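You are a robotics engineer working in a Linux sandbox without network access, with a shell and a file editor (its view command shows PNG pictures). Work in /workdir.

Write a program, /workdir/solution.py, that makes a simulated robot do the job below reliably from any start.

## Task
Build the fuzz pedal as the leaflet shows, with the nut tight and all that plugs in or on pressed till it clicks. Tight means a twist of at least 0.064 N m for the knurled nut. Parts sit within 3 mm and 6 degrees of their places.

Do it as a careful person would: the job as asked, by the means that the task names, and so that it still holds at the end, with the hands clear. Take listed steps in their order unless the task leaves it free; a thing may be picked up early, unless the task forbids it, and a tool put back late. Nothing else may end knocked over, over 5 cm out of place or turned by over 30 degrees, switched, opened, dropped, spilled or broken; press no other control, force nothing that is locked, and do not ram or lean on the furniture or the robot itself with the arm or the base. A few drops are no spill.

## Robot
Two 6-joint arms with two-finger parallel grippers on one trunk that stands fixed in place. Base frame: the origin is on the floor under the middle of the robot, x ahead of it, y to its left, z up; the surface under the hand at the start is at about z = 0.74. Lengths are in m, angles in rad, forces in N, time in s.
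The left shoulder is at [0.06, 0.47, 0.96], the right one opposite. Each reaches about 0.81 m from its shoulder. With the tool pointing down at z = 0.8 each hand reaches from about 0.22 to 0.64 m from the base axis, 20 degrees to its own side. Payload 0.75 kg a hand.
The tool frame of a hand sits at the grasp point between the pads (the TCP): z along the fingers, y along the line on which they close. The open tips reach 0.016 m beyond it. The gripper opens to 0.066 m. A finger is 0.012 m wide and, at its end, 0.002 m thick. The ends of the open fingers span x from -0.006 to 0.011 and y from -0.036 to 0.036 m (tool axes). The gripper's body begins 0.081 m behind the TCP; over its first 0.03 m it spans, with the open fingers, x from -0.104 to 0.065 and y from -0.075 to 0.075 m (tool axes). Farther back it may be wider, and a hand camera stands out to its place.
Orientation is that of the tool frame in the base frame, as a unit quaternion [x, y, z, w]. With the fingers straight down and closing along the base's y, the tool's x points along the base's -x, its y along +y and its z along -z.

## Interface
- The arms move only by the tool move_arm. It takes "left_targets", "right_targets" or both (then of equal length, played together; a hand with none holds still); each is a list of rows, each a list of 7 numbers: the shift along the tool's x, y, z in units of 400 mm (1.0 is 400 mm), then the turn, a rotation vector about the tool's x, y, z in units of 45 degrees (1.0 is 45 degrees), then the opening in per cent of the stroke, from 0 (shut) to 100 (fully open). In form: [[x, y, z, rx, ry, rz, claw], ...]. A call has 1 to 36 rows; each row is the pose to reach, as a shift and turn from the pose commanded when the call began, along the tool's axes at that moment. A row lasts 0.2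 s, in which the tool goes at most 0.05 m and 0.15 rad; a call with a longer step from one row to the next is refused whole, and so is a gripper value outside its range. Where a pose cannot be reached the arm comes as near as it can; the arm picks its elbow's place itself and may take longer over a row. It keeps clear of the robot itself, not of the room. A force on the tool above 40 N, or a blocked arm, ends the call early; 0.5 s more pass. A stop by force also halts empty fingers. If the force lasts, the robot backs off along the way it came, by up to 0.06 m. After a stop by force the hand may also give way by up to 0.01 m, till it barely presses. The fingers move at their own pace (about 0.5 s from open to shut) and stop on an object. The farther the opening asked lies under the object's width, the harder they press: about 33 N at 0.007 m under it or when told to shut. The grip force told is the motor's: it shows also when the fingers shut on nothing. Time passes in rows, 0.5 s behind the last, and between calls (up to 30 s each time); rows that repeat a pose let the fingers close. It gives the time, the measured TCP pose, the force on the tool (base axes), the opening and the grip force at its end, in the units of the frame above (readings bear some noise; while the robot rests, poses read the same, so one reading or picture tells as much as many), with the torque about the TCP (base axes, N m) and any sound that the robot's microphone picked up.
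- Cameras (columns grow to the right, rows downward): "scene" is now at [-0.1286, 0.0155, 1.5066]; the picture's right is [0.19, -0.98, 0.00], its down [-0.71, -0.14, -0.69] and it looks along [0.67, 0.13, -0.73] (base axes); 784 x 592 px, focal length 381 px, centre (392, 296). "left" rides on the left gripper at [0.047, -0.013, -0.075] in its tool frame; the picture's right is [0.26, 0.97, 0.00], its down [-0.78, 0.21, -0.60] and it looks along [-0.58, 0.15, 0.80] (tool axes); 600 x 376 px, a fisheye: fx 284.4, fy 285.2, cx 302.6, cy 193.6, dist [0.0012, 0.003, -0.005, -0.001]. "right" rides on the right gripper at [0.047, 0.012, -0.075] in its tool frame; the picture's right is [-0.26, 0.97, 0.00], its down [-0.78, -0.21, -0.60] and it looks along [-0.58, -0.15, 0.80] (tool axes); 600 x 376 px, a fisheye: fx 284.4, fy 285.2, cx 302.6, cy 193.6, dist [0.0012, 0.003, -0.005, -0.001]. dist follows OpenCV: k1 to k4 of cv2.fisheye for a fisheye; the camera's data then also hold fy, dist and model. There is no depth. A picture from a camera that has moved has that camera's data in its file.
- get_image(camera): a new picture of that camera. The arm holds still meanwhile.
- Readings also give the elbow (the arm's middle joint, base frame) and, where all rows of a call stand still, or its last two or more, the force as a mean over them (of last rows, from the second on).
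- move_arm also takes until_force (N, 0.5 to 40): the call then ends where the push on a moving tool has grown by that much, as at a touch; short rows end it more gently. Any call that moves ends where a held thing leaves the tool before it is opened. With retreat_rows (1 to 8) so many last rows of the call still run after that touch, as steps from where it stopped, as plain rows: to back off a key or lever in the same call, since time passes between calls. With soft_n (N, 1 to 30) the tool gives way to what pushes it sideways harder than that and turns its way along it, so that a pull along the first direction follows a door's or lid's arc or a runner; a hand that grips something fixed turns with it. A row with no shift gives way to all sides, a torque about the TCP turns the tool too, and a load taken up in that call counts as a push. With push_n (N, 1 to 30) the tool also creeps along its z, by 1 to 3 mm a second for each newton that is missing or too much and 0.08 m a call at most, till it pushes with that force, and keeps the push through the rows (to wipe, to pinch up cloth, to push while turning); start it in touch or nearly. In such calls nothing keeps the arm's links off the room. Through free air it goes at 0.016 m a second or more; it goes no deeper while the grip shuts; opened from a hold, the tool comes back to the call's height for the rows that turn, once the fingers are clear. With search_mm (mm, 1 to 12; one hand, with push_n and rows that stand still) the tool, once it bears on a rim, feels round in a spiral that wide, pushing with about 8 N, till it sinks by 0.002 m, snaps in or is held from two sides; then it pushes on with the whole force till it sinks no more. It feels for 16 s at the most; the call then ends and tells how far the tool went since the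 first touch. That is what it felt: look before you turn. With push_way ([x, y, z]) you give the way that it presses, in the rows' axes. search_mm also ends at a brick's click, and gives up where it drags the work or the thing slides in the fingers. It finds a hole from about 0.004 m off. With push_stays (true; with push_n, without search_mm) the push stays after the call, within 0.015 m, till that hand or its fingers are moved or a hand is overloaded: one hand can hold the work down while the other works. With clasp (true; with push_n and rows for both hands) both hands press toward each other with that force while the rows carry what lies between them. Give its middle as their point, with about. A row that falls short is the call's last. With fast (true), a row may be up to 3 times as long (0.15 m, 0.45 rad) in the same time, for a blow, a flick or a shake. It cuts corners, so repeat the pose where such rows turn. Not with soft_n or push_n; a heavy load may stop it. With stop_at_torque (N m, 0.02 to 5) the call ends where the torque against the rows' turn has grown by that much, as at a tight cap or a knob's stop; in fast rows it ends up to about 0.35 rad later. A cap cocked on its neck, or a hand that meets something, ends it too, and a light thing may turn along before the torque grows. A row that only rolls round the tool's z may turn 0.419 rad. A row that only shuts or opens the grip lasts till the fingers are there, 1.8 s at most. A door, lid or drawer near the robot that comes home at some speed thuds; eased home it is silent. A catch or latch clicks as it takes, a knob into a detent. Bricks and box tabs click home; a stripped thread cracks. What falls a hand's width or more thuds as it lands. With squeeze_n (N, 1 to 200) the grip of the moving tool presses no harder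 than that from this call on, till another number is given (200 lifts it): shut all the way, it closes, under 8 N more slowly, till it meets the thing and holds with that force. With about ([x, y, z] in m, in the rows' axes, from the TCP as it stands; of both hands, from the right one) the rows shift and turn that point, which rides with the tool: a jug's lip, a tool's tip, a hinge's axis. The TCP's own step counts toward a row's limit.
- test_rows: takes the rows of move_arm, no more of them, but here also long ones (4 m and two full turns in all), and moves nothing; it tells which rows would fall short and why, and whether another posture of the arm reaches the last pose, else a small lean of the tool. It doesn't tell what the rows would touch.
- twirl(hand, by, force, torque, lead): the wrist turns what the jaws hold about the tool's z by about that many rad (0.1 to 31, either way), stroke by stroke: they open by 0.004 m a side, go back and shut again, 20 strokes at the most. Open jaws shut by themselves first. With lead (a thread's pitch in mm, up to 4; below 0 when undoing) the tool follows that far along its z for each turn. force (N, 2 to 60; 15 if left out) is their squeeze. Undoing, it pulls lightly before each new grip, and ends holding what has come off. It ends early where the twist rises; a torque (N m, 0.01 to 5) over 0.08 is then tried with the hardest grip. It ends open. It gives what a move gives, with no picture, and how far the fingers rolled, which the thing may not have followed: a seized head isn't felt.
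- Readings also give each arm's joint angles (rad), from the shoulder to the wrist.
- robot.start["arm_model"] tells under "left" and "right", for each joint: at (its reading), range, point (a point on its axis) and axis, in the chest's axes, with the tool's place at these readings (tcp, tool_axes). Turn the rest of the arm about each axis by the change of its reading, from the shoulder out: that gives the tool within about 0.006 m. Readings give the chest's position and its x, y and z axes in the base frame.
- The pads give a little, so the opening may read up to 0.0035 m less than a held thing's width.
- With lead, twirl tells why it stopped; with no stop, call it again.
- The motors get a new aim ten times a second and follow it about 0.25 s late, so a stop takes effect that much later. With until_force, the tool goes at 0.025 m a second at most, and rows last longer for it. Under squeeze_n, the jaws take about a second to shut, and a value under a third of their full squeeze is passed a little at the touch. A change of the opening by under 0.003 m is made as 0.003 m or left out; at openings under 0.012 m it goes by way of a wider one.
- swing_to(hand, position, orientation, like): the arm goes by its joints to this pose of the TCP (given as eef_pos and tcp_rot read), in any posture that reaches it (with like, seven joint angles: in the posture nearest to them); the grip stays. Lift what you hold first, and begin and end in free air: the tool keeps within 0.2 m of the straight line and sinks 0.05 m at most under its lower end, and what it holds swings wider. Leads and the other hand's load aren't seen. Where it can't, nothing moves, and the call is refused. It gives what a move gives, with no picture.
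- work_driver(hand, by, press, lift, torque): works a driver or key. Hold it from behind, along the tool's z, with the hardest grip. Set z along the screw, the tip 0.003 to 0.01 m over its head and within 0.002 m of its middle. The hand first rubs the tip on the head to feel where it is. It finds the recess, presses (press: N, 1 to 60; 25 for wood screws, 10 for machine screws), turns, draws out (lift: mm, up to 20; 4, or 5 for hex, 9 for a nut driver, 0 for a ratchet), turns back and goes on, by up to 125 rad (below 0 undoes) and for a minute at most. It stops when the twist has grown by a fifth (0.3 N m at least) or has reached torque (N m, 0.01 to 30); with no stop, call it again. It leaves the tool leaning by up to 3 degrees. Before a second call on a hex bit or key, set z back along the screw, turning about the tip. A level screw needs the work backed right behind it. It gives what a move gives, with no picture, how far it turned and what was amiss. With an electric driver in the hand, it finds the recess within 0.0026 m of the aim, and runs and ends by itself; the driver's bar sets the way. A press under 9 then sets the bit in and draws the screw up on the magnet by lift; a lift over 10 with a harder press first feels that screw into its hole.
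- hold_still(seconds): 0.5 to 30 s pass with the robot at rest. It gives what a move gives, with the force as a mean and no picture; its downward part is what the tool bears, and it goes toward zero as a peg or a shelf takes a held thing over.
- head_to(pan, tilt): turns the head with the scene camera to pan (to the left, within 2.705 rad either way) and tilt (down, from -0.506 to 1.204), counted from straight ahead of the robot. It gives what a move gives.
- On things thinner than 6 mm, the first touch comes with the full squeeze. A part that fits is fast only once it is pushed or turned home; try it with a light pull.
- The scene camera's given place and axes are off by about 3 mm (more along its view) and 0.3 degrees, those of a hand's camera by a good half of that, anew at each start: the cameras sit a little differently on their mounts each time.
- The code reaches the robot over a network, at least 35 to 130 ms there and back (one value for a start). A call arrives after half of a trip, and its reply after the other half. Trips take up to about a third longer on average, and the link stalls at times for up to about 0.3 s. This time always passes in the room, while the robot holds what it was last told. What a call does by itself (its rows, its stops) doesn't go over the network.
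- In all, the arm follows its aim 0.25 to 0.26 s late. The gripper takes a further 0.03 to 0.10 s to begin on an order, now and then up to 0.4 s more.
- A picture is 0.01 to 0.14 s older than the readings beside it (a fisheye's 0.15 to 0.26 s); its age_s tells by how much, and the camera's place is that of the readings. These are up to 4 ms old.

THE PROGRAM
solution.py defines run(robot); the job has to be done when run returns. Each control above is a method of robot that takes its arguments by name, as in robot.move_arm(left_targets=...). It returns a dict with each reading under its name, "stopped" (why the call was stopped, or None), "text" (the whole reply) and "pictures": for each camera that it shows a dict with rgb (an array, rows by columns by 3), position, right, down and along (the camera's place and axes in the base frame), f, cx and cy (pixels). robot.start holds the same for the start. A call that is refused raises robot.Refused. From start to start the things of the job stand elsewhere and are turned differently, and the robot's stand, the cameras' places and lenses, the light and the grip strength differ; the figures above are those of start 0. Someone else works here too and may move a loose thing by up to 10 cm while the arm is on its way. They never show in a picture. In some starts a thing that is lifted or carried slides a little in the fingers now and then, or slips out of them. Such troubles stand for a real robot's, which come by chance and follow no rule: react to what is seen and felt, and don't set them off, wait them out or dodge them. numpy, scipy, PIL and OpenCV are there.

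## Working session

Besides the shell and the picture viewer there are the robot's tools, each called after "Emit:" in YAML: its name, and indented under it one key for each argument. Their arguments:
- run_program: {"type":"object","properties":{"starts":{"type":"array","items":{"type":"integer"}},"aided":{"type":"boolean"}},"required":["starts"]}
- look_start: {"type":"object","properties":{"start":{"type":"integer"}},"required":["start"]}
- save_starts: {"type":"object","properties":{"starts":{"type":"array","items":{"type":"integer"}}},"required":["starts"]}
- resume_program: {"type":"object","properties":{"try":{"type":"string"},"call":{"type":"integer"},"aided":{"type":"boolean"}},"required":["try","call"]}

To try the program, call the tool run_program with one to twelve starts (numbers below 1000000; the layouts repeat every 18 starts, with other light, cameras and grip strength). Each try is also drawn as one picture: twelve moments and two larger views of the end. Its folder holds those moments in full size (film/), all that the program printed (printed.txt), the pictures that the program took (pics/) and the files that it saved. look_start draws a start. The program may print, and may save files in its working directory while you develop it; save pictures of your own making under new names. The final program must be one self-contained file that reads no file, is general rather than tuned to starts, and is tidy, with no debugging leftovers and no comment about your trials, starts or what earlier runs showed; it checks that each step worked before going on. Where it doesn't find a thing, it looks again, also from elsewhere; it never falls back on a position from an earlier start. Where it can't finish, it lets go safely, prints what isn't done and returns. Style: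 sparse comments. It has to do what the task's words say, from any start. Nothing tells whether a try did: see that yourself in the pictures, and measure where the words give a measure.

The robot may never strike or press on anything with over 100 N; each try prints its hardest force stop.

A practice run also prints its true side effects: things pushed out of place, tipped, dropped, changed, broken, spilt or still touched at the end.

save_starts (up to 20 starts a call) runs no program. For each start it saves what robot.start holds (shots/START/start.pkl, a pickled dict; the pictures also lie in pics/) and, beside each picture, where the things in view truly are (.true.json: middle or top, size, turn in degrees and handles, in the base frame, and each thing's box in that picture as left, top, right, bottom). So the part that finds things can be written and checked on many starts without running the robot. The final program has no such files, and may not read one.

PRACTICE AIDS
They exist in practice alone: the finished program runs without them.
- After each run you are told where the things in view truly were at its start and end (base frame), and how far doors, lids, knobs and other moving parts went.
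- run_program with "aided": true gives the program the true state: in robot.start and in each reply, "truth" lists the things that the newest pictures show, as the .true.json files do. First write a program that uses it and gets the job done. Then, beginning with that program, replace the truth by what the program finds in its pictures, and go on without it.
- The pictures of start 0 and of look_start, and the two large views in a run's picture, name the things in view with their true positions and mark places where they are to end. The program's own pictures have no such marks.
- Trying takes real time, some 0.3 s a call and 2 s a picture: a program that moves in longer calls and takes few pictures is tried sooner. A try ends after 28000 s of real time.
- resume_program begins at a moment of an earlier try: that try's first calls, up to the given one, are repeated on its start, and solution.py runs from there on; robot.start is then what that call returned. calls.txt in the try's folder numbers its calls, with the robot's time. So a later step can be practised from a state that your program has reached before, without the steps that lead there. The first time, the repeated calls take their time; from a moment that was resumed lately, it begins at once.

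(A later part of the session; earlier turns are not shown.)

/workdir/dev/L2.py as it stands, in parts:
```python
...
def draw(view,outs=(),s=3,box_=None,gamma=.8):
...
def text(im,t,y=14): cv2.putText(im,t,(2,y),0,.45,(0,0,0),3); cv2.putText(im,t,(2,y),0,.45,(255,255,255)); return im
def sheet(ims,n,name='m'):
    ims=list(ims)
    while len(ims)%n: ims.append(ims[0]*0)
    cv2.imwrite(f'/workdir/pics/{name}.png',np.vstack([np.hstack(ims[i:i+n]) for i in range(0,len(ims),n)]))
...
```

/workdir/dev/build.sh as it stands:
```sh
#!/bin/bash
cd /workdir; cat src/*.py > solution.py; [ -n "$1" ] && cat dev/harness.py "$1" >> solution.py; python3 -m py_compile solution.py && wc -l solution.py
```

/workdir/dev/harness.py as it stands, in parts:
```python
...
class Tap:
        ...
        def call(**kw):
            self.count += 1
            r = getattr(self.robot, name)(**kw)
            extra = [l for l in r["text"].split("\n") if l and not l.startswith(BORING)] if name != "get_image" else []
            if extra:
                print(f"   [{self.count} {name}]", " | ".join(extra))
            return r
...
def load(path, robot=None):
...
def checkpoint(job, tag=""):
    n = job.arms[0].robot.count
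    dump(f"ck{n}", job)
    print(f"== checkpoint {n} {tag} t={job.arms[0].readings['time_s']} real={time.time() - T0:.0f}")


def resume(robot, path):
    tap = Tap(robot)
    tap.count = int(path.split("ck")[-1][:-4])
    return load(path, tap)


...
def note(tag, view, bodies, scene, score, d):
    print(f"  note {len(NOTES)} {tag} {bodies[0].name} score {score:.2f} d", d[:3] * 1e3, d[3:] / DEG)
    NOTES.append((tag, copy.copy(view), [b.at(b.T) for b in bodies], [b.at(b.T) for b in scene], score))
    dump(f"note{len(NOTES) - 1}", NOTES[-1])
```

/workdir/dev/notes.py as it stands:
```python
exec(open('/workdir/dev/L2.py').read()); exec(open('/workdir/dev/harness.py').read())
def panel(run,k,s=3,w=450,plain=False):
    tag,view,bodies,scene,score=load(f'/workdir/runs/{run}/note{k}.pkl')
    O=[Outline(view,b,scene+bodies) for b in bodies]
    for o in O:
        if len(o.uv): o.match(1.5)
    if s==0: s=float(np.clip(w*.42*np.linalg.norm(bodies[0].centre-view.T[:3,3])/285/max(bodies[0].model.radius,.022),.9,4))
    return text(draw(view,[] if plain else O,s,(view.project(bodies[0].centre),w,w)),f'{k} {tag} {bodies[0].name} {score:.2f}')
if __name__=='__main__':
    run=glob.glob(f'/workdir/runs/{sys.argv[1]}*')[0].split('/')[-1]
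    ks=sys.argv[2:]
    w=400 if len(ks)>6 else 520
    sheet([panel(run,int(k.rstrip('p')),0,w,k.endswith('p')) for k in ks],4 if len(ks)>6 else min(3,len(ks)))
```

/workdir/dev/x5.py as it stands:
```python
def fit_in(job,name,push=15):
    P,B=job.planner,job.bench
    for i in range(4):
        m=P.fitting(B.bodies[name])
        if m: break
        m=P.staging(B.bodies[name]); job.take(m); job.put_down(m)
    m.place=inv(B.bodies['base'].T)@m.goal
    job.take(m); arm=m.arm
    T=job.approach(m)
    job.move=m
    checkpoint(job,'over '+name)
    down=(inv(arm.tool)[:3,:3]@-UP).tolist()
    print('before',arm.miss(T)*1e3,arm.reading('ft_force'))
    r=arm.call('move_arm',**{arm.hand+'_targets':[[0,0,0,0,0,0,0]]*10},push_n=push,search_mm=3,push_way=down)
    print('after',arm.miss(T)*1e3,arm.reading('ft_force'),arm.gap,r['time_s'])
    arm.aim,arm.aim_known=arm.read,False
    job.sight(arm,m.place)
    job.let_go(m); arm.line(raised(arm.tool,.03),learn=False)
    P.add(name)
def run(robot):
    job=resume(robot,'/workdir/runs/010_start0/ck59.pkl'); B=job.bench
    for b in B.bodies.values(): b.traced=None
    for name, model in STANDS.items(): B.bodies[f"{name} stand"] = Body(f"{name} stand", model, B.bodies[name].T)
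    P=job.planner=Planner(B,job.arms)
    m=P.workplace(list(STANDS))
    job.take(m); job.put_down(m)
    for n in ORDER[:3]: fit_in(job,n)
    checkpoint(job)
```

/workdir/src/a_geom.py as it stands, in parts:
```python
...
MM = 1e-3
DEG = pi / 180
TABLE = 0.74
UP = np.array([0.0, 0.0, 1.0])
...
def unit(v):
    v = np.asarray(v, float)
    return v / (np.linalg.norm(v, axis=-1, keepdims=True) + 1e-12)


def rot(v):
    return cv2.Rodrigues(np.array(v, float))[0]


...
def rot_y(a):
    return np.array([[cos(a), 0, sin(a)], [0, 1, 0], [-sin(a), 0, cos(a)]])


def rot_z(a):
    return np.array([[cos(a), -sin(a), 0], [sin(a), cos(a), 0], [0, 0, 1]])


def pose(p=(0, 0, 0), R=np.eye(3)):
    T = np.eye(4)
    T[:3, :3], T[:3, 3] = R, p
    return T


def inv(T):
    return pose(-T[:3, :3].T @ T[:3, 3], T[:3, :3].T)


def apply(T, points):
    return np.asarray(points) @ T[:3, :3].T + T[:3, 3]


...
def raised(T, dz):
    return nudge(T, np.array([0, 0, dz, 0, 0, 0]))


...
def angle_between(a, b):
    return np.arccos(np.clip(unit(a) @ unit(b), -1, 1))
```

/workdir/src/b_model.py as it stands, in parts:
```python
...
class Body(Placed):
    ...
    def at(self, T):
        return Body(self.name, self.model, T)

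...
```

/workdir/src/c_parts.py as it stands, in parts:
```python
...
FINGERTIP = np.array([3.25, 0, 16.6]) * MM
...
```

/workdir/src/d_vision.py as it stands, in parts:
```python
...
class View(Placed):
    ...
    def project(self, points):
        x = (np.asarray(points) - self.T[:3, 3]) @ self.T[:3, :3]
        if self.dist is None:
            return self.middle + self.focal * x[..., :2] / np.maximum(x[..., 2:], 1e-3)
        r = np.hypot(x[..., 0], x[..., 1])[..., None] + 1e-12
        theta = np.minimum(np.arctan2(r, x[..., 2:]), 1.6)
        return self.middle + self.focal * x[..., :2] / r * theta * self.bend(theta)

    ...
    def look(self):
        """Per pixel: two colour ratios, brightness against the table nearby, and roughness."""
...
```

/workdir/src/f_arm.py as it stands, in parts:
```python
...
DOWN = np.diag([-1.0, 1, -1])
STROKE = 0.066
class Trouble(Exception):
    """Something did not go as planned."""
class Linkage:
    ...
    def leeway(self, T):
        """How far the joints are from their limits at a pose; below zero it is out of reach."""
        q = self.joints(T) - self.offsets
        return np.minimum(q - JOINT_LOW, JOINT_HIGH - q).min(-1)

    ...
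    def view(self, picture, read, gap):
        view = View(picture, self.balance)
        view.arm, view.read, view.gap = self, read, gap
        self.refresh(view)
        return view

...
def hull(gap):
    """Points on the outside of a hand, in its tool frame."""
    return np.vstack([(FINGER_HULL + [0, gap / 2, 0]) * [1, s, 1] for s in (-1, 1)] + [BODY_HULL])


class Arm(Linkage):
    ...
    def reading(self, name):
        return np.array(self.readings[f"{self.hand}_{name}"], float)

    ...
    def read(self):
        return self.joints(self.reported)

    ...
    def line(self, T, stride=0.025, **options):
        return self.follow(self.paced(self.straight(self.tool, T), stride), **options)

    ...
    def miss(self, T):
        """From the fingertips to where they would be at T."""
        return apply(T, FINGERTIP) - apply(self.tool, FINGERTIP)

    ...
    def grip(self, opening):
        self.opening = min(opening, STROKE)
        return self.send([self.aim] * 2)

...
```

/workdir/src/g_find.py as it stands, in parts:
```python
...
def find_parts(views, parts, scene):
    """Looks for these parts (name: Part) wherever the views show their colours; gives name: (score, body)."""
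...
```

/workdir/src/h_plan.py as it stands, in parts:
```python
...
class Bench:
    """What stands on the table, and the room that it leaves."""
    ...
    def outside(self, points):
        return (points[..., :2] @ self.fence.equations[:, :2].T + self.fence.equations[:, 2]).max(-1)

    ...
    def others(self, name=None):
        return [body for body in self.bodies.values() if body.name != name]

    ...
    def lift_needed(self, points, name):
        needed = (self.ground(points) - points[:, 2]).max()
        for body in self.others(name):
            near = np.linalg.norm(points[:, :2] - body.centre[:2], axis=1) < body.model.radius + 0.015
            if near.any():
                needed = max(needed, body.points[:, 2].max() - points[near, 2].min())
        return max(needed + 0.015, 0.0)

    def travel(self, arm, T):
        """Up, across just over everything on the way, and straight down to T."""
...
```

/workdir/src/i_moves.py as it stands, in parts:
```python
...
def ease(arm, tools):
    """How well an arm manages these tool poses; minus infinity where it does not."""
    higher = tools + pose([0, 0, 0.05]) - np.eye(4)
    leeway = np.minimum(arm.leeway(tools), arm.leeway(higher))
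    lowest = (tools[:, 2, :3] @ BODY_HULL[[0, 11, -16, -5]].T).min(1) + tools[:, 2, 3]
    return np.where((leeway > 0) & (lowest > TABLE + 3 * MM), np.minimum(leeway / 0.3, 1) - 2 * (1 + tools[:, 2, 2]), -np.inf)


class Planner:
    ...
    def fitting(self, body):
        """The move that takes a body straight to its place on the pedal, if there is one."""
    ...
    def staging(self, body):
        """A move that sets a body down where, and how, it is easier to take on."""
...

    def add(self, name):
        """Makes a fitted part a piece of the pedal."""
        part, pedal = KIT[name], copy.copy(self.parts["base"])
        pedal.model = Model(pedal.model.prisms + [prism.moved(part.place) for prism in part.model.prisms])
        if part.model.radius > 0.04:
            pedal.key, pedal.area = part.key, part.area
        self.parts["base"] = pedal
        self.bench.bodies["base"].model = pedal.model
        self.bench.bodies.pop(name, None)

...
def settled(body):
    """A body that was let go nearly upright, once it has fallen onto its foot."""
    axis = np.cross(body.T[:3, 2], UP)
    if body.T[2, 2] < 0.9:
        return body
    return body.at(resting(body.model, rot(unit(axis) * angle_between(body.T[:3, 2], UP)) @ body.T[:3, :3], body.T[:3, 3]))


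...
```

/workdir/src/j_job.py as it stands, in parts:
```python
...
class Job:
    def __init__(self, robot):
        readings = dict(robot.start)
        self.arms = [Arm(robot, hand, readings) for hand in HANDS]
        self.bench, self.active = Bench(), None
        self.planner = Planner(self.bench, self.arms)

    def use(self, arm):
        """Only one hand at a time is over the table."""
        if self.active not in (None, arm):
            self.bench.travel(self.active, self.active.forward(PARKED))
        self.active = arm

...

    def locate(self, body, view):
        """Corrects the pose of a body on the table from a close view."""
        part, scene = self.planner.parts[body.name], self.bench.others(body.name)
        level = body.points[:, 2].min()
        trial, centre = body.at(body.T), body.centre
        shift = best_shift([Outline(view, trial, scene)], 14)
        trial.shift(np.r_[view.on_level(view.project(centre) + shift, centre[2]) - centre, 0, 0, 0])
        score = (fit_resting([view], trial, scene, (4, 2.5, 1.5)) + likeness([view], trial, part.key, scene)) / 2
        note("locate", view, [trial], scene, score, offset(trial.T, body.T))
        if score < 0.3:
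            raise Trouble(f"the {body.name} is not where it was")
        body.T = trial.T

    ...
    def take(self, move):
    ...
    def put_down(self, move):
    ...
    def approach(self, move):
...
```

```bash
cd /workdir; export OMP_NUM_THREADS=1; python3 - <<'E'
s=open('src/i_moves.py').read()
s=s.replace("@ body.T[:3, :3], body.T[:3, 3]))","@ body.T[:3, :3],\n                           apply(body.T, body.model.centres[0])))")
s=s.replace('''    def add(self, name):''','''    def viewpoint(self, place, earlier, active, height=0.085):
        """An arm and a tool pose that show a place from another side than the earlier views did."""
        best = -np.inf, None, None
        seen = [unit(view.T[:3, 3] - place) for view in earlier]
        for arm in self.arms:
            outward = unit((place - arm.shoulder) * [1, 1, 0])
            turns = [rot(np.cross(outward, UP) * lean * DEG) @ rot_z(yaw * DEG) @ DOWN
                     for lean in (-15, 0, 20, 40) for yaw in range(0, 360, 30)]
            tools = np.array([pose(place - R @ [0.015, 0, height], R) for R in turns])
            for merit, T in zip(ease(arm, tools), tools):
                side = unit(apply(T, arm.mount[:3, 3]) - place)
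                merit += 2 * min([angle_between(side, other) for other in seen] + [0.6]) + 0.7 * (arm is active)
                if merit > best[0]:
                    T = raised(T, self.bench.lift_needed(apply(T, hull(STROKE)), None))
                    merit -= 20 * (T[2, 3] - place[2] - height)
                    best = max(best, (merit if arm.leeway(T) > 0 else -np.inf, arm, T), key=lambda choice: choice[0])
        return best[1:]

    def add(self, name):''')
open('src/i_moves.py','w').write(s)
s=open('src/j_job.py').read()
s=s.replace('''    def locate(self, body, view):''','''    def peer(self, place, earlier=()):
        """A close view of a place, or None if no hand gets there."""
        arm, T = self.planner.viewpoint(place, earlier, self.active)
        if arm:
            self.use(arm)
            arm.opening = STROKE
            self.bench.travel(arm, T)
            return arm.look()

    def search(self, name):
        """Looks for a part in widening rings round where it was last known to be."""
        last, views = self.missing[name] * [1, 1, 0] + [0, 0, TABLE], []
        rings = [last + rot_z(a * DEG)[:, 0] * r for r, step in ((0.07, 120), (0.16, 60)) for a in range(0, 360, step)]
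        for place in [last, last] + [place for place in rings if self.bench.outside(place) < 0.04]:
            views += filter(None, [self.peer(place, views)])
            score, body = find_parts(views, {name: self.planner.parts[name]}, self.bench.others()).get(name, (0, None))
            if body: note("search", views[-1], [body], self.bench.others(), score, np.r_[body.centre - last, 0, 0, 0])
            if len(views) > 1 and score > max(0.5 - 0.03 * len(views), 0.3):
                self.bench.bodies[name] = body
                del self.missing[name]
                return
        raise Trouble(f"the {name} cannot be found")

    def lose(self, body):
        self.bench.bodies.pop(body.name, None)
        self.missing[body.name] = body.centre

    def back_off(self):
        """After trouble: the hand clear of everything, and empty."""
        arm = self.active
        if arm.load:
            self.lose(arm.load.at(arm.tool @ arm.load.T))
            arm.load = None
        arm.grip(arm.gap + 0.006)
        arm.line(raised(arm.tool, 0.03), learn=False)

    def locate(self, body, view):''')
s=s.replace('''        if score < 0.3:
            raise''','''        if score < 0.3:
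            self.lose(body)
            raise''')
s=s.replace("self.bench, self.active = Bench(), None","self.bench, self.active, self.missing = Bench(), None, {}")
open('src/j_job.py','w').write(s)
s=open('dev/x5.py').read()
s=s.replace('''    for i in range(4):
        m=P.fitting(B.bodies[name])
        if m: break
        m=P.staging(B.bodies[name]); job.take(m); job.put_down(m)
    m.place=inv(B.bodies['base'].T)@m.goal
    job.take(m); arm=m.arm
    T=job.approach(m)
''','''    for i in range(7):
        try:
            if name in job.missing: job.search(name)
            m=P.fitting(B.bodies[name])
            if m:
                m.place=inv(B.bodies['base'].T)@m.goal
                job.take(m); arm=m.arm
                T=job.approach(m)
                break
            m=P.staging(B.bodies[name]); job.take(m); job.put_down(m)
        except Trouble as e:
            print('TROUBLE',e); job.back_off()
''').replace("B=job.bench\n    for b","B=job.bench; job.missing={}\n    for b")
open('dev/x5.py','w').write(s)
E
dev/build.sh dev/x5.py
```

```text
1713 solution.py
```

Emit:
resume_program:
  try: "010_start0"
  call: 59

```text
start 0: the program ran to its end; ended at 318 s after 108 calls; force stops 0; side effects: none; picture: runs/015_start0/film.png
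truly, at the start (base frame, m): pedal base middle [0.441, 0.007, 0.75], turned -79.0 degrees; pedal cover middle [0.431, -0.1, 0.755], turned -86.0 degrees; switch washer middle [0.564, -0.158, 0.754], turned -86.0 degrees; circuit board middle [0.467, 0.1, 0.756], turned -98.0 degrees; pedal battery middle [0.597, 0.282, 0.748], turned -66.0 degrees; transistor middle [0.553, 0.138, 0.745], turned -74.0 degrees; transistor middle [0.325, 0.175, 0.745], turned 33.0 degrees; white jack socket middle [0.444, 0.162, 0.747], turned -116.0 degrees; black jack socket middle [0.609, 0.182, 0.747], turned -76.0 degrees; red potentiometer middle [0.49, 0.297, 0.748], turned 168.0 degrees; yellow potentiometer middle [0.601, 0.013, 0.748], turned -77.0 degrees; blue potentiometer middle [0.442, 0.202, 0.748], turned 172.0 degrees; foot switch middle [0.288, 0.092, 0.748], turned 58.0 degrees; knurled nut middle [0.436, -0.19, 0.744], turned -104.0 degrees; red knob middle [0.567, -0.034, 0.748], turned 116.0 degrees; yellow knob middle [0.386, -0.247, 0.748], turned 43.0 degrees
truly, at the end (base frame, m): pedal base middle [0.341, 0.045, 0.75], turned -16.0 degrees; pedal cover middle [0.431, -0.1, 0.755], turned -86.0 degrees; switch washer middle [0.564, -0.158, 0.754], turned -86.0 degrees; circuit board middle [0.345, 0.059, 0.758], turned -16.0 degrees; pedal battery middle [0.326, -0.008, 0.758], turned -16.0 degrees; transistor middle [0.317, 0.028, 0.766], turned 76.0 degrees; transistor middle [0.325, 0.175, 0.745], turned 33.0 degrees; white jack socket middle [0.444, 0.162, 0.747], turned -116.0 degrees; black jack socket middle [0.609, 0.182, 0.747], turned -76.0 degrees; blue potentiometer middle [0.442, 0.202, 0.748], turned 172.0 degrees; foot switch middle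 [0.288, 0.092, 0.748], turned 58.0 degrees; knurled nut middle [0.436, -0.19, 0.744], turned -104.0 degrees; red knob middle [0.567, -0.034, 0.748], turned 116.0 degrees; yellow knob middle [0.386, -0.247, 0.748], turned 43.0 degrees; blue knob middle [0.378, -0.185, 0.748], turned 32.0 degrees; switch topper middle [0.305, -0.199, 0.746], turned 129.0 degrees
 load on pedal [ 0.74  0.14 10.57 -0.15  0.81 -0.7 ]
== checkpoint 119 over board t=215.0 real=57
before [ -0.43  -0.12 -10.58] [0.1 0.1 0.5]
   [120 move_arm] the left tool went since the first touch: [-0.0002, 0.0, -0.0003]
after [-0.58  0.34 -1.41] [-2.7  0.9  8. ] 0.0512 232.9
  note 17 sight board score 0.60 d [-0.09  0.06 -0.18] [ 0.01 -0.63  0.01]
     pedal 0.61 [-0.36 -0.07 -1.14 -0.3   0.12 -0.48] load on pedal [ 0.85  0.02  2.81  0.49 -0.11 -0.9 ]
  note 18 locate transistor 1 score 0.62 d [-0.72 -1.01 -0.05] [-0.08  0.24  1.7 ]
take transistor 1 miss [2.24 0.42 1.3 ]
gap 0.009 0.01 32.8 miss [-0.16 -0.36  0.67]
  note 19 inspect transistor 1 score 0.12 d [-0.1  -0.15  0.73] [ 0.33 -9.81 -1.85]
  note 20 inspect transistor 1 score 0.09 d [ 0.18  0.04 -0.09] [-0.05 -0.11  0.25]
put [-1.13  1.27  0.64] [-1.5  3.3  4.3]
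  note 21 locate transistor 1 score 0.57 d [-5.11  0.07 -0.06] [ 0.19  0.13 -1.12]
take transistor 1 miss [-0.12 -0.19  0.24]
gap 0.009 0.01 33.3 miss [-0.98  0.35  0.56]
  note 22 inspect transistor 1 score 0.38 d [ 0.18 -0.1  -0.41] [ 0.66  0.24 -0.8 ]
  note 23 inspect transistor 1 score 0.47 d [-0.07 -0.05 -0.79] [ 0.03 -3.46 -0.7 ]
put [-0.91  0.57 -0.81] [ 4.3 -1.9 -2.7]
  note 24 locate transistor 1 score 0.64 d [ 1.23  1.05 -0.03] [-0.31  0.18 -0.37]
take transistor 1 miss [ 2.01 -2.15  1.17]
gap 0.009 0.0088 33.2 miss [ 1.9  -2.44  1.46]
  note 25 inspect transistor 1 score 0.46 d [-0.75 -0.06 -0.39] [-1.26 -1.77 -0.05]
  note 26 sight transistor 1 score 0.46 d [ 0.48  0.35 -0.31] [ 0.68  0.58 -0.19]
     pedal 0.6 [ 0.4  -0.52  2.99  1.14  1.53  0.67] load on pedal [-4.65  5.37 10.37  0.9  -0.43 -0.51]
  note 27 sight transistor 1 score 0.53 d [-0.08 -0.06  0.06] [-0.05  0.54  0.51]
     pedal 0.63 [ 0.03 -0.12 -0.08  0.04  0.25  0.06] load on pedal [ 0.84 -2.86 11.67  0.15 -0.42 -0.78]
  note 28 sight transistor 1 score 0.41 d [-0.08 -0.17  0.25] [ 0.15 -0.99  0.02]
     pedal 0.58 [-0.21 -0.11  0.11  0.16 -0.06 -0.05] load on pedal [-0.19  0.1   4.16 -1.3   0.12 -0.12]
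== checkpoint 163 over transistor 1 t=296.5 real=101
before [ 0.09 -0.24 -4.15] [ 0.7 -1.5  0. ]
   [164 move_arm] the left tool went since the first touch: [0.0002, -0.0005, -0.0002]
after [-0.55  0.97  0.74] [-4.9  8.6 11.9] 0.009 314.2
  note 29 sight transistor 1 score 0.48 d [0.06 0.09 0.  ] [ 0.29  0.77 -0.17]
     pedal 0.56 [ 0.65  0.14  0.8   0.89 -1.13  0.45] load on pedal [ 0.27 -0.77 -0.79 -1.7   1.27  0.32]
== checkpoint 167  t=317.8 real=113
```

```bash
cd /workdir; export OMP_NUM_THREADS=1; head -42 runs/015_start0/printed.txt; python3 dev/notes.py 015 7 8 9 10 11 14 16 17 19 26 28 29
```

```text
workplace left [0.34 0.05] 75.0 gap 0.020221213980868014 [0.55 0.64] 1
  note 0 locate base score 0.54 d [-1.4   0.15  0.49] [0.17 0.65 0.11]
take base miss [-0.88 -1.49 -1.08]
gap 0.035 0.0354 33.4 miss [-0.9  -0.75 -1.37]
  note 1 inspect base score 0.47 d [ 0.72  0.02 -0.01] [-0.27 -0.53 -0.21]
  note 2 inspect base score 0.44 d [ 0.01 -0.12 -0.06] [-0.07  0.05  0.01]
put [-1.04  1.58 -4.58] [-4.6  7.8  9.2]
  note 3 locate battery score 0.38 d [ 0.22 -0.39 -0.32] [-0.53  0.79 -0.27]
take battery miss [-2.29  0.79 -2.53]
gap 0.0471 0.048 32.9 miss [-2.29  0.7  -2.13]
  note 4 inspect battery score 0.67 d [-0.2   0.15  0.85] [ 0.29 -1.04 -0.09]
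  note 5 inspect battery score 0.58 d [-0.12  0.3   0.33] [-0.85  1.44 -0.37]
put [-0.51 -1.54  2.03] [-4.2  2.9  1.4]
  note 6 locate battery score 0.40 d [-0.65  1.43 -0.42] [-0.11 -0.04 -0.29]
take battery miss [-0.74 -0.47 -0.21]
gap 0.0248 0.026000000000000002 33.0 miss [-0.74 -0.47  0.09]
  note 7 inspect battery score 0.64 d [-0.05  0.37  2.1 ] [-0.89  0.24 -0.21]
  note 8 sight battery score 0.67 d [ 0.21 -0.17  2.36] [ 0.14 -0.48 -0.24]
     pedal 0.53 [-0.95  0.79  3.4   0.01 -0.88 -0.55] load on pedal [ 3.87 -0.37 14.91  0.01  1.14  0.6 ]
  note 9 sight battery score 0.66 d [-0.02 -0.06  0.21] [0.55 0.03 0.05]
     pedal 0.53 [ 0.27  0.14  0.69  0.03 -0.02 -0.02] load on pedal [ 0.78  0.33 11.9   0.29 -0.05 -0.2 ]
  note 10 sight battery score 0.61 d [-0.44 -0.05  0.65] [ 0.39 -0.57  0.32]
     pedal 0.48 [-0.01 -0.3   0.16 -0.2  -0.23  0.02] load on pedal [-1.7   1.43  4.88  1.    1.06  0.01]
== checkpoint 100 over battery t=173.1 real=35
before [ 1.18 -1.57 -4.85] [-2.3  5.8  1.9]
   [101 move_arm] the left tool went since the first touch: [0.0002, -0.0006, -0.0003]
after [ 0.24  0.4  -0.94] [-5.3 10.3 11.7] 0.0248 190.8
  note 11 sight battery score 0.57 d [-0.1   0.06  0.  ] [-0.5   0.17 -0.13]
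     pedal 0.56 [-0.48  0.04  0.06  0.16  1.22 -0.28] load on pedal [ 0.19 -0.24  0.67  0.56 -0.22 -0.14]
  note 12 locate board score 0.38 d [-0.02 -0.21  0.34] [-0.24  0.13  0.09]
take board miss [ 0.31 -1.03  0.91]
gap 0.0512 0.052000000000000005 32.9 miss [-0.09 -0.69  1.41]
  note 13 inspect board score 0.65 d [-0.66  0.1  -0.45] [-1.24 -0.24  0.26]
  note 14 sight board score 0.63 d [ 0.   -0.    0.07] [-0.25  0.01  0.01]
     pedal 0.62 [ 0.55  0.39 -0.13 -0.59 -0.38 -0.71] load on pedal [ 1.87 -0.4  24.53  0.38  0.66  0.74]
  note 15 sight board score 0.62 d [-0.01  0.01  0.01] [ 0.06 -0.03  0.02]
     pedal 0.59 [ 0.45 -0.37  0.15 -0.28 -0.58  0.05] load on pedal [ 0.46  0.05 17.    0.01  0.65  0.26]
  note 16 sight board score 0.62 d [ 0.01 -0.01 -0.02] [-0.03  0.02  0.01]
     pedal 0.64 [-0.19  0.15 -0.29 -0.15 -0.58  0.74] load on pedal [ 0.74  0.14 10.57 -0.15  0.81 -0.7 ]
== checkpoint 119 over board t=215.0 real=57
before [ -0.43  -0.12 -10.58] [0.1 0.1 0.5]
   [120 move_arm] the left tool went since the first touch: [-0.0002, 0.0, -0.0003]
```

View /workdir/pics/m.png

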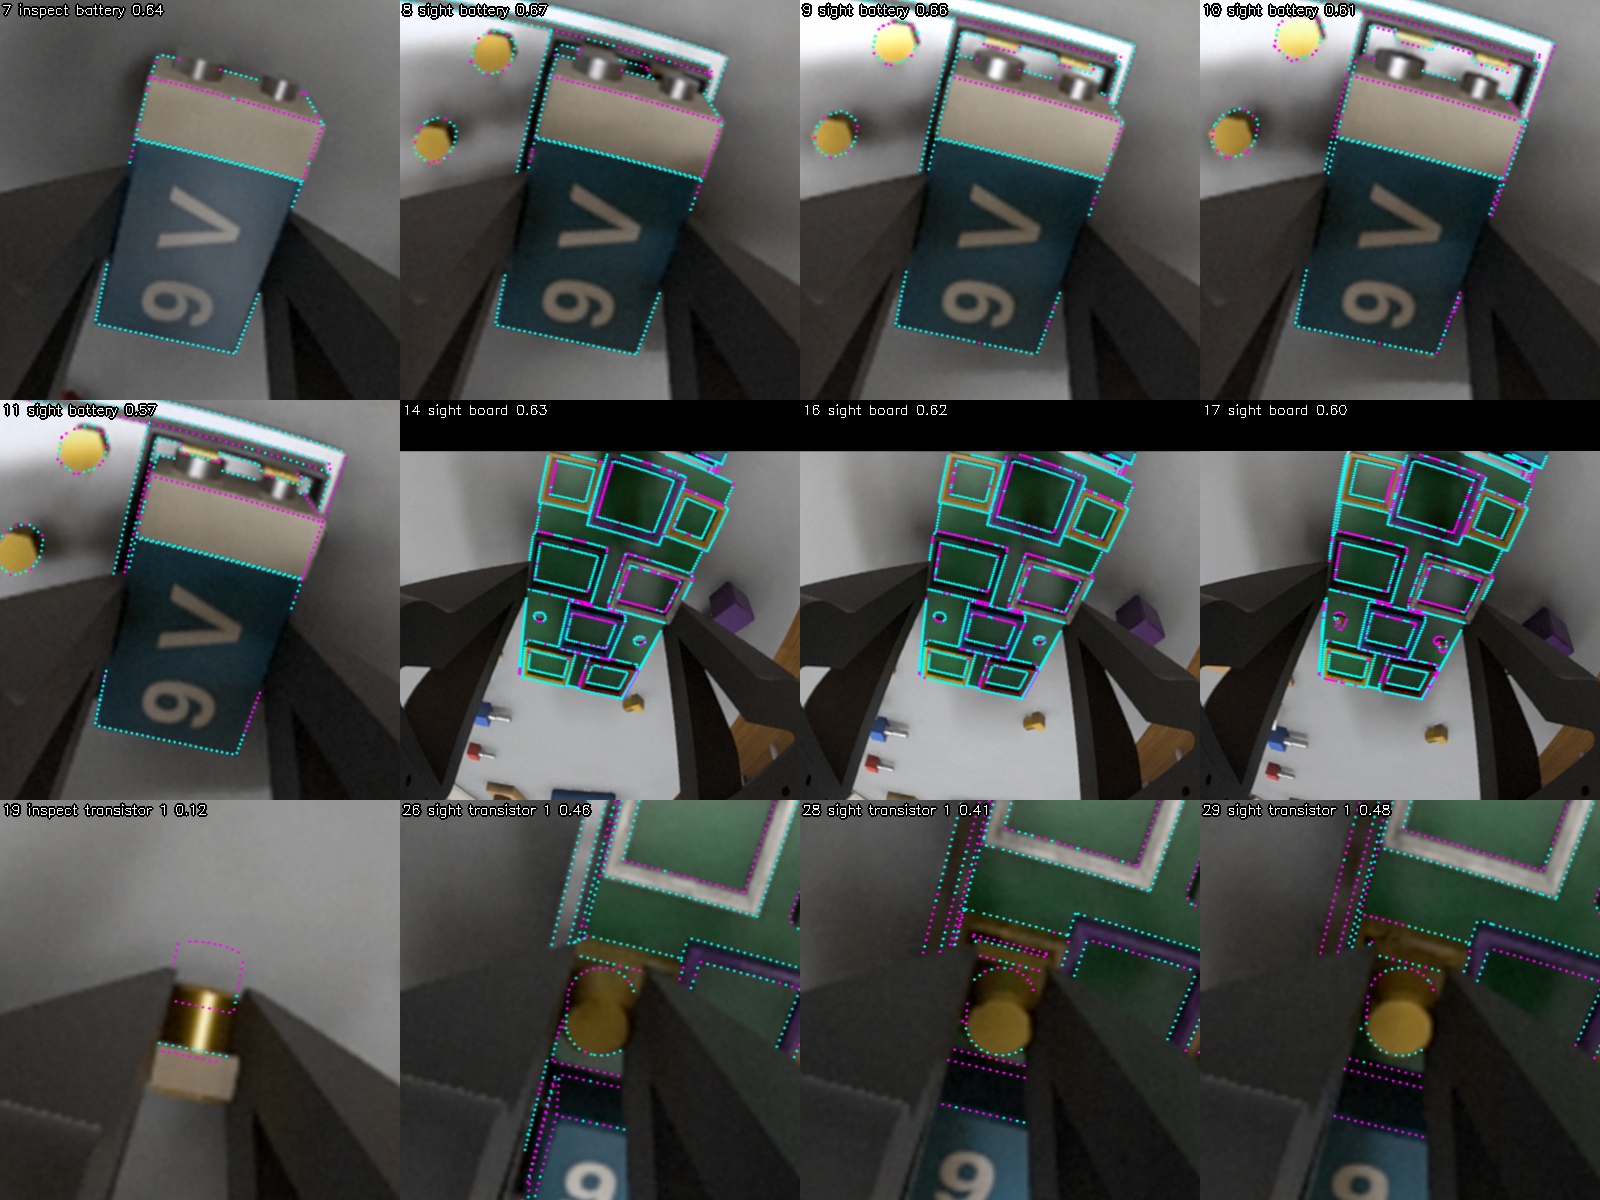

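```bash
cd /workdir; export OMP_NUM_THREADS=1; ls start0 start0/pics shots shots/0 shots/0/pics pics| head -120; python3 - <<'E'
import json,glob
f=sorted(glob.glob('/workdir/shots/0/**/*scene*.true.json',recursive=True))[0]
t=json.load(open(f))
for x in (t if isinstance(t,list) else t.get('things',t)): print(x)
E
tail -30 runs/015_start0/calls.txt | head -5
```

```text
pics:
m.png

shots:
0
1
10
11
12
13
14
15
16
17
2
3
4
5
6
7
8
9

shots/0:
pics
start.pkl

shots/0/pics:
000_left.json
000_left.png
000_left.true.json
000_right.json
000_right.png
000_right.true.json
000_scene.json
000_scene.png
000_scene.true.json

start0:
pics

start0/pics:
000_left.json
000_left.png
000_right.json
000_right.png
000_scene.json
000_scene.png
{'name': 'pedal base', 'centre': [0.441, 0.007, 0.75], 'size': [0.06, 0.146, 0.02], 'yaw': -79.0, 'tilt': 0, 'foot_top_z': [0.74, 0.76], 'box': [428, 322, 458, 372]}
{'name': 'pedal cover', 'centre': [0.431, -0.1, 0.755], 'size': [0.06, 0.146, 0.03], 'yaw': -86.0, 'tilt': 0, 'foot_top_z': [0.74, 0.77], 'box': [473, 324, 503, 385]}
{'name': 'switch washer', 'centre': [0.564, -0.158, 0.754], 'size': [0.022, 0.021, 0.002], 'yaw': -86.0, 'tilt': 0, 'foot_top_z': [0.753, 0.755], 'box': [506, 312, 515, 319]}
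{'name': 'circuit board', 'centre': [0.467, 0.1, 0.756], 'size': [0.052, 0.105, 0.006], 'yaw': -98.0, 'tilt': 0, 'foot_top_z': [0.753, 0.759], 'box': [390, 312, 422, 348]}
{'name': 'pedal battery', 'centre': [0.597, 0.282, 0.748], 'size': [0.048, 0.026, 0.017], 'yaw': -66.0, 'tilt': 0, 'foot_top_z': [0.74, 0.757], 'box': [344, 279, 359, 291]}
{'name': 'transistor', 'centre': [0.553, 0.138, 0.745], 'size': [0.01, 0.01, 0.014], 'yaw': -74.0, 'tilt': 93, 'foot_top_z': [0.74, 0.75]}
{'name': 'transistor', 'centre': [0.325, 0.175, 0.745], 'size': [0.01, 0.01, 0.014], 'yaw': 33.0, 'tilt': 93, 'foot_top_z': [0.74, 0.75], 'box': [361, 371, 367, 378]}
{'name': 'white jack socket', 'centre': [0.444, 0.162, 0.747], 'size': [0.021, 0.015, 0.015], 'yaw': -116.0, 'tilt': 0, 'foot_top_z': [0.74, 0.755], 'box': [376, 329, 386, 339]}
{'name': 'black jack socket', 'centre': [0.609, 0.182, 0.747], 'size': [0.021, 0.015, 0.015], 'yaw': -76.0, 'tilt': 0, 'foot_top_z': [0.74, 0.755]}
{'name': 'red potentiometer', 'centre': [0.49, 0.297, 0.748], 'size': [0.016, 0.016, 0.034], 'yaw': 168.0, 'tilt': 90, 'foot_top_z': [0.74, 0.756], 'box': [330, 306, 340, 318]}
{'name': 'yellow potentiometer', 'centre': [0.601, 0.013, 0.748], 'size': [0.016, 0.016, 0.034], 'yaw': -77.0, 'tilt': 90, 'foot_top_z': [0.74, 0.756], 'box': [439, 293, 452, 302]}
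{'name': 'blue potentiometer', 'centre': [0.442, 0.202, 0.748], 'size': [0.016, 0.016, 0.034], 'yaw': 172.0, 'tilt': 90, 'foot_top_z': [0.74, 0.756], 'box': [361, 325, 370, 338]}
{'name': 'foot switch', 'centre': [0.288, 0.092, 0.748], 'size': [0.017, 0.017, 0.041], 'yaw': 58.0, 'tilt': 98, 'foot_top_z': [0.736, 0.759], 'box': [388, 387, 406, 404]}
{'name': 'knurled nut', 'centre': [0.436, -0.19, 0.744], 'size': [0.021, 0.02, 0.008], 'yaw': -104.0, 'tilt': 0, 'foot_top_z': [0.74, 0.748], 'box': [520, 355, 530, 365]}
{'name': 'red knob', 'centre': [0.567, -0.034, 0.748], 'size': [0.019, 0.019, 0.016], 'yaw': 116.0, 'tilt': 0, 'foot_top_z': [0.74, 0.756], 'box': [459, 305, 466, 314]}
{'name': 'yellow knob', 'centre': [0.386, -0.247, 0.748], 'size': [0.019, 0.019, 0.016], 'yaw': 43.0, 'tilt': 0, 'foot_top_z': [0.74, 0.756], 'box': [547, 376, 557, 387]}
138 260.9 s move_arm
139 267.9 s move_arm
140 268.0 s get_image
141 269.2 s move_arm
142 270.4 s move_arm
```

```bash
cd /workdir; export OMP_NUM_THREADS=1; cat > dev/x6.py <<'E'
def side_views(job,name,n=(0,90,180,270),tilt=30):
    B=job.bench; arm=job.planner.builder; P=B.bodies['base']; V=[]
    for a in n:
        R=P.T[:3,:3]@rot_z(a*DEG)@rot_y(-tilt*DEG)@DOWN
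        T=pose(P.centre-R@[.0,0,.075],R)
        T=raised(T,B.lift_needed(apply(T,hull(STROKE)),None))
        print(a,'leeway',arm.leeway(T))
        if arm.leeway(T)>0:
            arm.opening=STROKE; B.travel(arm,T); v=arm.look(); V.append(v)
            note(name,v,[P],[],0,np.zeros(6))
    return V
def press(job,local,push,yaw=0):
    B=job.bench; arm=job.planner.builder; P=B.bodies['base']
    R=P.T[:3,:3]@rot_z(yaw)@DOWN; T=pose(apply(P.T,np.array(local)*MM)-R@FINGERTIP,R)
    arm.opening=0; B.travel(arm,raised(T,.02)); arm.line(raised(T,.006),stride=.004)
    for f in push:
        r=arm.call('move_arm',**{arm.hand+'_targets':[[0,0,0,0,0,0,0]]*12},push_n=f)
        print('press',local,f,arm.miss(T)*1e3,arm.reading('ft_force'))
    arm.aim,arm.aim_known=arm.read,False
    arm.line(raised(arm.tool,.03),learn=False)
def run(robot):
    job=resume(robot,'/workdir/runs/015_start0/ck167.pkl')
    side_views(job,'before',(0,45,90,135,180,225,270,315))
    press(job,(0,30,12),(10,20,30))
    press(job,(0,-54.8,20),(10,20,30))
    press(job,(-18.5,-22,26),(10,20,30))
    side_views(job,'after',(0,45,90,135,180,225,270,315))
    checkpoint(job)
E
dev/build.sh dev/x6.py
```

```text
1708 solution.py
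```

Emit:
resume_program:
  try: "015_start0"
  call: 167

```text
start 0: the program ran to its end; ended at 403 s after 46 calls; force stops 0; side effects: none; picture: runs/016_start0/film.png
truly, at the start (base frame, m): pedal base middle [0.441, 0.007, 0.75], turned -79.0 degrees; pedal cover middle [0.431, -0.1, 0.755], turned -86.0 degrees; switch washer middle [0.564, -0.158, 0.754], turned -86.0 degrees; circuit board middle [0.467, 0.1, 0.756], turned -98.0 degrees; pedal battery middle [0.597, 0.282, 0.748], turned -66.0 degrees; transistor middle [0.553, 0.138, 0.745], turned -74.0 degrees; transistor middle [0.325, 0.175, 0.745], turned 33.0 degrees; white jack socket middle [0.444, 0.162, 0.747], turned -116.0 degrees; black jack socket middle [0.609, 0.182, 0.747], turned -76.0 degrees; red potentiometer middle [0.49, 0.297, 0.748], turned 168.0 degrees; yellow potentiometer middle [0.601, 0.013, 0.748], turned -77.0 degrees; blue potentiometer middle [0.442, 0.202, 0.748], turned 172.0 degrees; foot switch middle [0.288, 0.092, 0.748], turned 58.0 degrees; knurled nut middle [0.436, -0.19, 0.744], turned -104.0 degrees; red knob middle [0.567, -0.034, 0.748], turned 116.0 degrees; yellow knob middle [0.386, -0.247, 0.748], turned 43.0 degrees
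truly, at the end (base frame, m): pedal base middle [0.349, 0.036, 0.75], turned -23.0 degrees; pedal cover middle [0.431, -0.1, 0.755], turned -86.0 degrees; switch washer middle [0.564, -0.158, 0.754], turned -86.0 degrees; circuit board middle [0.341, 0.042, 0.76], turned -6.0 degrees; pedal battery middle [0.326, -0.024, 0.761], turned -13.0 degrees; transistor middle [0.317, 0.005, 0.763], turned 90.0 degrees; transistor middle [0.325, 0.175, 0.745], turned 33.0 degrees; white jack socket middle [0.444, 0.162, 0.747], turned -116.0 degrees; black jack socket middle [0.609, 0.182, 0.747], turned -76.0 degrees; yellow potentiometer middle [0.601, 0.013, 0.748], turned -77.0 degrees; blue potentiometer middle [0.442, 0.202, 0.748], turned 172.0 degrees; foot switch middle [0.288, 0.092, 0.748], turned 58.0 degrees; knurled nut middle [0.436, -0.19, 0.744], turned -104.0 degrees; red knob middle [0.567, -0.034, 0.748], turned 116.0 degrees; yellow knob middle [0.386, -0.247, 0.748], turned 43.0 degrees; blue knob middle [0.378, -0.185, 0.748], turned 32.0 degrees
0 leeway 0.5011055522370205
  note 0 before base score 0.00 d [0. 0. 0.] [0. 0. 0.]
45 leeway 0.37504471589281096
  note 1 before base score 0.00 d [0. 0. 0.] [0. 0. 0.]
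90 leeway -0.23189243686899152
135 leeway -0.23189243686899152
180 leeway -0.23189243686899152
225 leeway 0.33462034757180814
  note 2 before base score 0.00 d [0. 0. 0.] [0. 0. 0.]
270 leeway 0.5665775191439852
  note 3 before base score 0.00 d [0. 0. 0.] [0. 0. 0.]
315 leeway 0.07302673778379531
  note 4 before base score 0.00 d [0. 0. 0.] [0. 0. 0.]
press (0, 30, 12) 10 [-3.34  4.18 -1.64] [-4.5  7.1 11.8]
press (0, 30, 12) 20 [-3.54  4.49 -1.44] [-7.1 11.4 20.3]
press (0, 30, 12) 30 [-3.86  4.91 -1.25] [-10.2  14.2  30.8]
press (0, -54.8, 20) 10 [-2.12 -0.79 -4.04] [-4.1  5.7 10.1]
press (0, -54.8, 20) 20 [-2.42 -0.01 -3.65] [-8.2 13.5 20.4]
press (0, -54.8, 20) 30 [-2.73  1.17 -3.55] [-11.4  17.3  30.8]
press (-18.5, -22, 26) 10 [-2.71  5.4  10.43] [-2.7  5.4 11.1]
press (-18.5, -22, 26) 20 [-4.12  9.02 14.31] [-4.6  8.4 20.5]
press (-18.5, -22, 26) 30 [-4.64 10.15 14.4 ] [-6.5 12.4 32.5]
0 leeway 0.5011055522370205
  note 5 after base score 0.00 d [0. 0. 0.] [0. 0. 0.]
45 leeway 0.37504471589281096
  note 6 after base score 0.00 d [0. 0. 0.] [0. 0. 0.]
90 leeway -0.23189243686899152
135 leeway -0.23189243686899152
180 leeway -0.23189243686899152
225 leeway 0.33462034757180814
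  note 7 after base score 0.00 d [0. 0. 0.] [0. 0. 0.]
270 leeway 0.5665775191439852
  note 8 after base score 0.00 d [0. 0. 0.] [0. 0. 0.]
315 leeway 0.07302673778379531
  note 9 after base score 0.00 d [0. 0. 0.] [0. 0. 0.]
== checkpoint 213  t=403.1 real=124
```

```bash
cd /workdir; export OMP_NUM_THREADS=1; cat > dev/raw.py <<'E'
exec(open('/workdir/dev/notes.py').read().split("if __name__")[0])
run=glob.glob(f'/workdir/runs/{sys.argv[1]}*')[0].split('/')[-1]
ims=[]
for k in sys.argv[2:]:
    tag,view,bodies,scene,score=load(f'/workdir/runs/{run}/note{k}.pkl')
    ims.append(text(draw(view,[],2.2,(view.project(bodies[0].centre),800,600)),f'{k} {tag}'))
sheet(ims,2)
E
python3 dev/raw.py 016 0 2 3 4
```

```text
(no output)
```

View /workdir/pics/m.png

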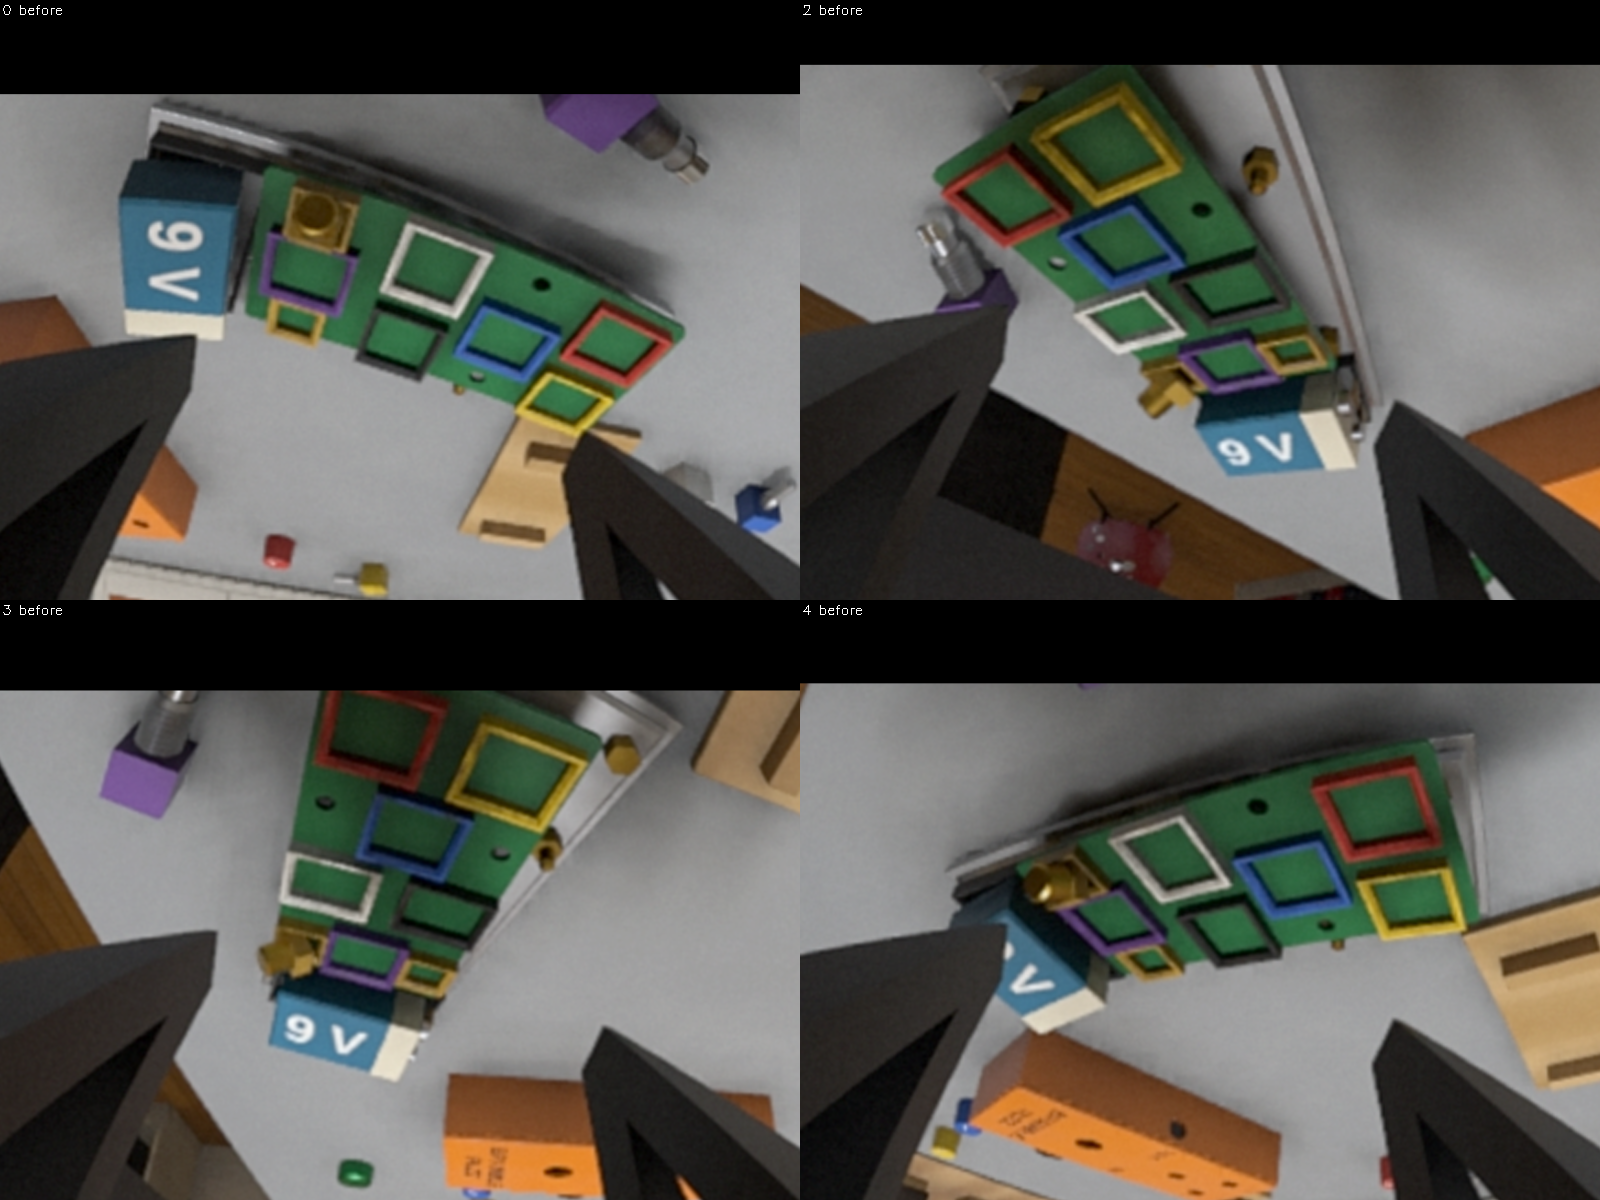

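```bash
cd /workdir; export OMP_NUM_THREADS=1; ls runs/016_start0/film; sed -n '160,175p' runs/016_start0/calls.txt; python3 - <<'E'
import cv2,glob,numpy as np
fs=sorted(glob.glob('/workdir/runs/016_start0/film/*'))[:4]+sorted(glob.glob('/workdir/runs/015_start0/film/*'))[-4:]
ims=[]
for f in fs:
    im=cv2.imread(f); print(f,im.shape)
    if im.shape[0]>400: im=im[230:430,300:560]
    im=cv2.resize(im,(520,400),interpolation=cv2.INTER_CUBIC); cv2.putText(im,f[14:],(2,14),0,.45,(0,255,255)); ims.append(im)
ims.append(ims[0]*0)
cv2.imwrite('/workdir/pics/m.png',np.vstack([np.hstack(ims[i:i+3]) for i in (0,3,6)]))
E
```

```text
00_95s.png
01_109s.png
02_126s.png
03_140s.png
04_157s.png
05_190s.png
06_213s.png
07_250s.png
08_281s.png
09_332s.png
10_371s.png
11_403s.png
160 292.8 s move_arm
161 292.8 s get_image
162 294.9 s move_arm
163 294.9 s get_image
164 312.5 s move_arm
165 312.5 s get_image
166 314.0 s move_arm
167 315.2 s move_arm
168 316.8 s move_arm
169 317.6 s swing_to
170 322.0 s move_arm
171 322.0 s get_image
172 324.8 s move_arm
173 324.9 s get_image
174 332.1 s move_arm
175 332.1 s get_image
/workdir/runs/016_start0/film/00_95s.png (400, 640, 3)
/workdir/runs/016_start0/film/01_109s.png (400, 640, 3)
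/workdir/runs/016_start0/film/02_126s.png (400, 640, 3)
/workdir/runs/016_start0/film/03_140s.png (400, 640, 3)
/workdir/runs/015_start0/film/08_246s.png (400, 640, 3)
/workdir/runs/015_start0/film/09_279s.png (400, 640, 3)
/workdir/runs/015_start0/film/10_294s.png (400, 640, 3)
/workdir/runs/015_start0/film/11_318s.png (400, 640, 3)
```

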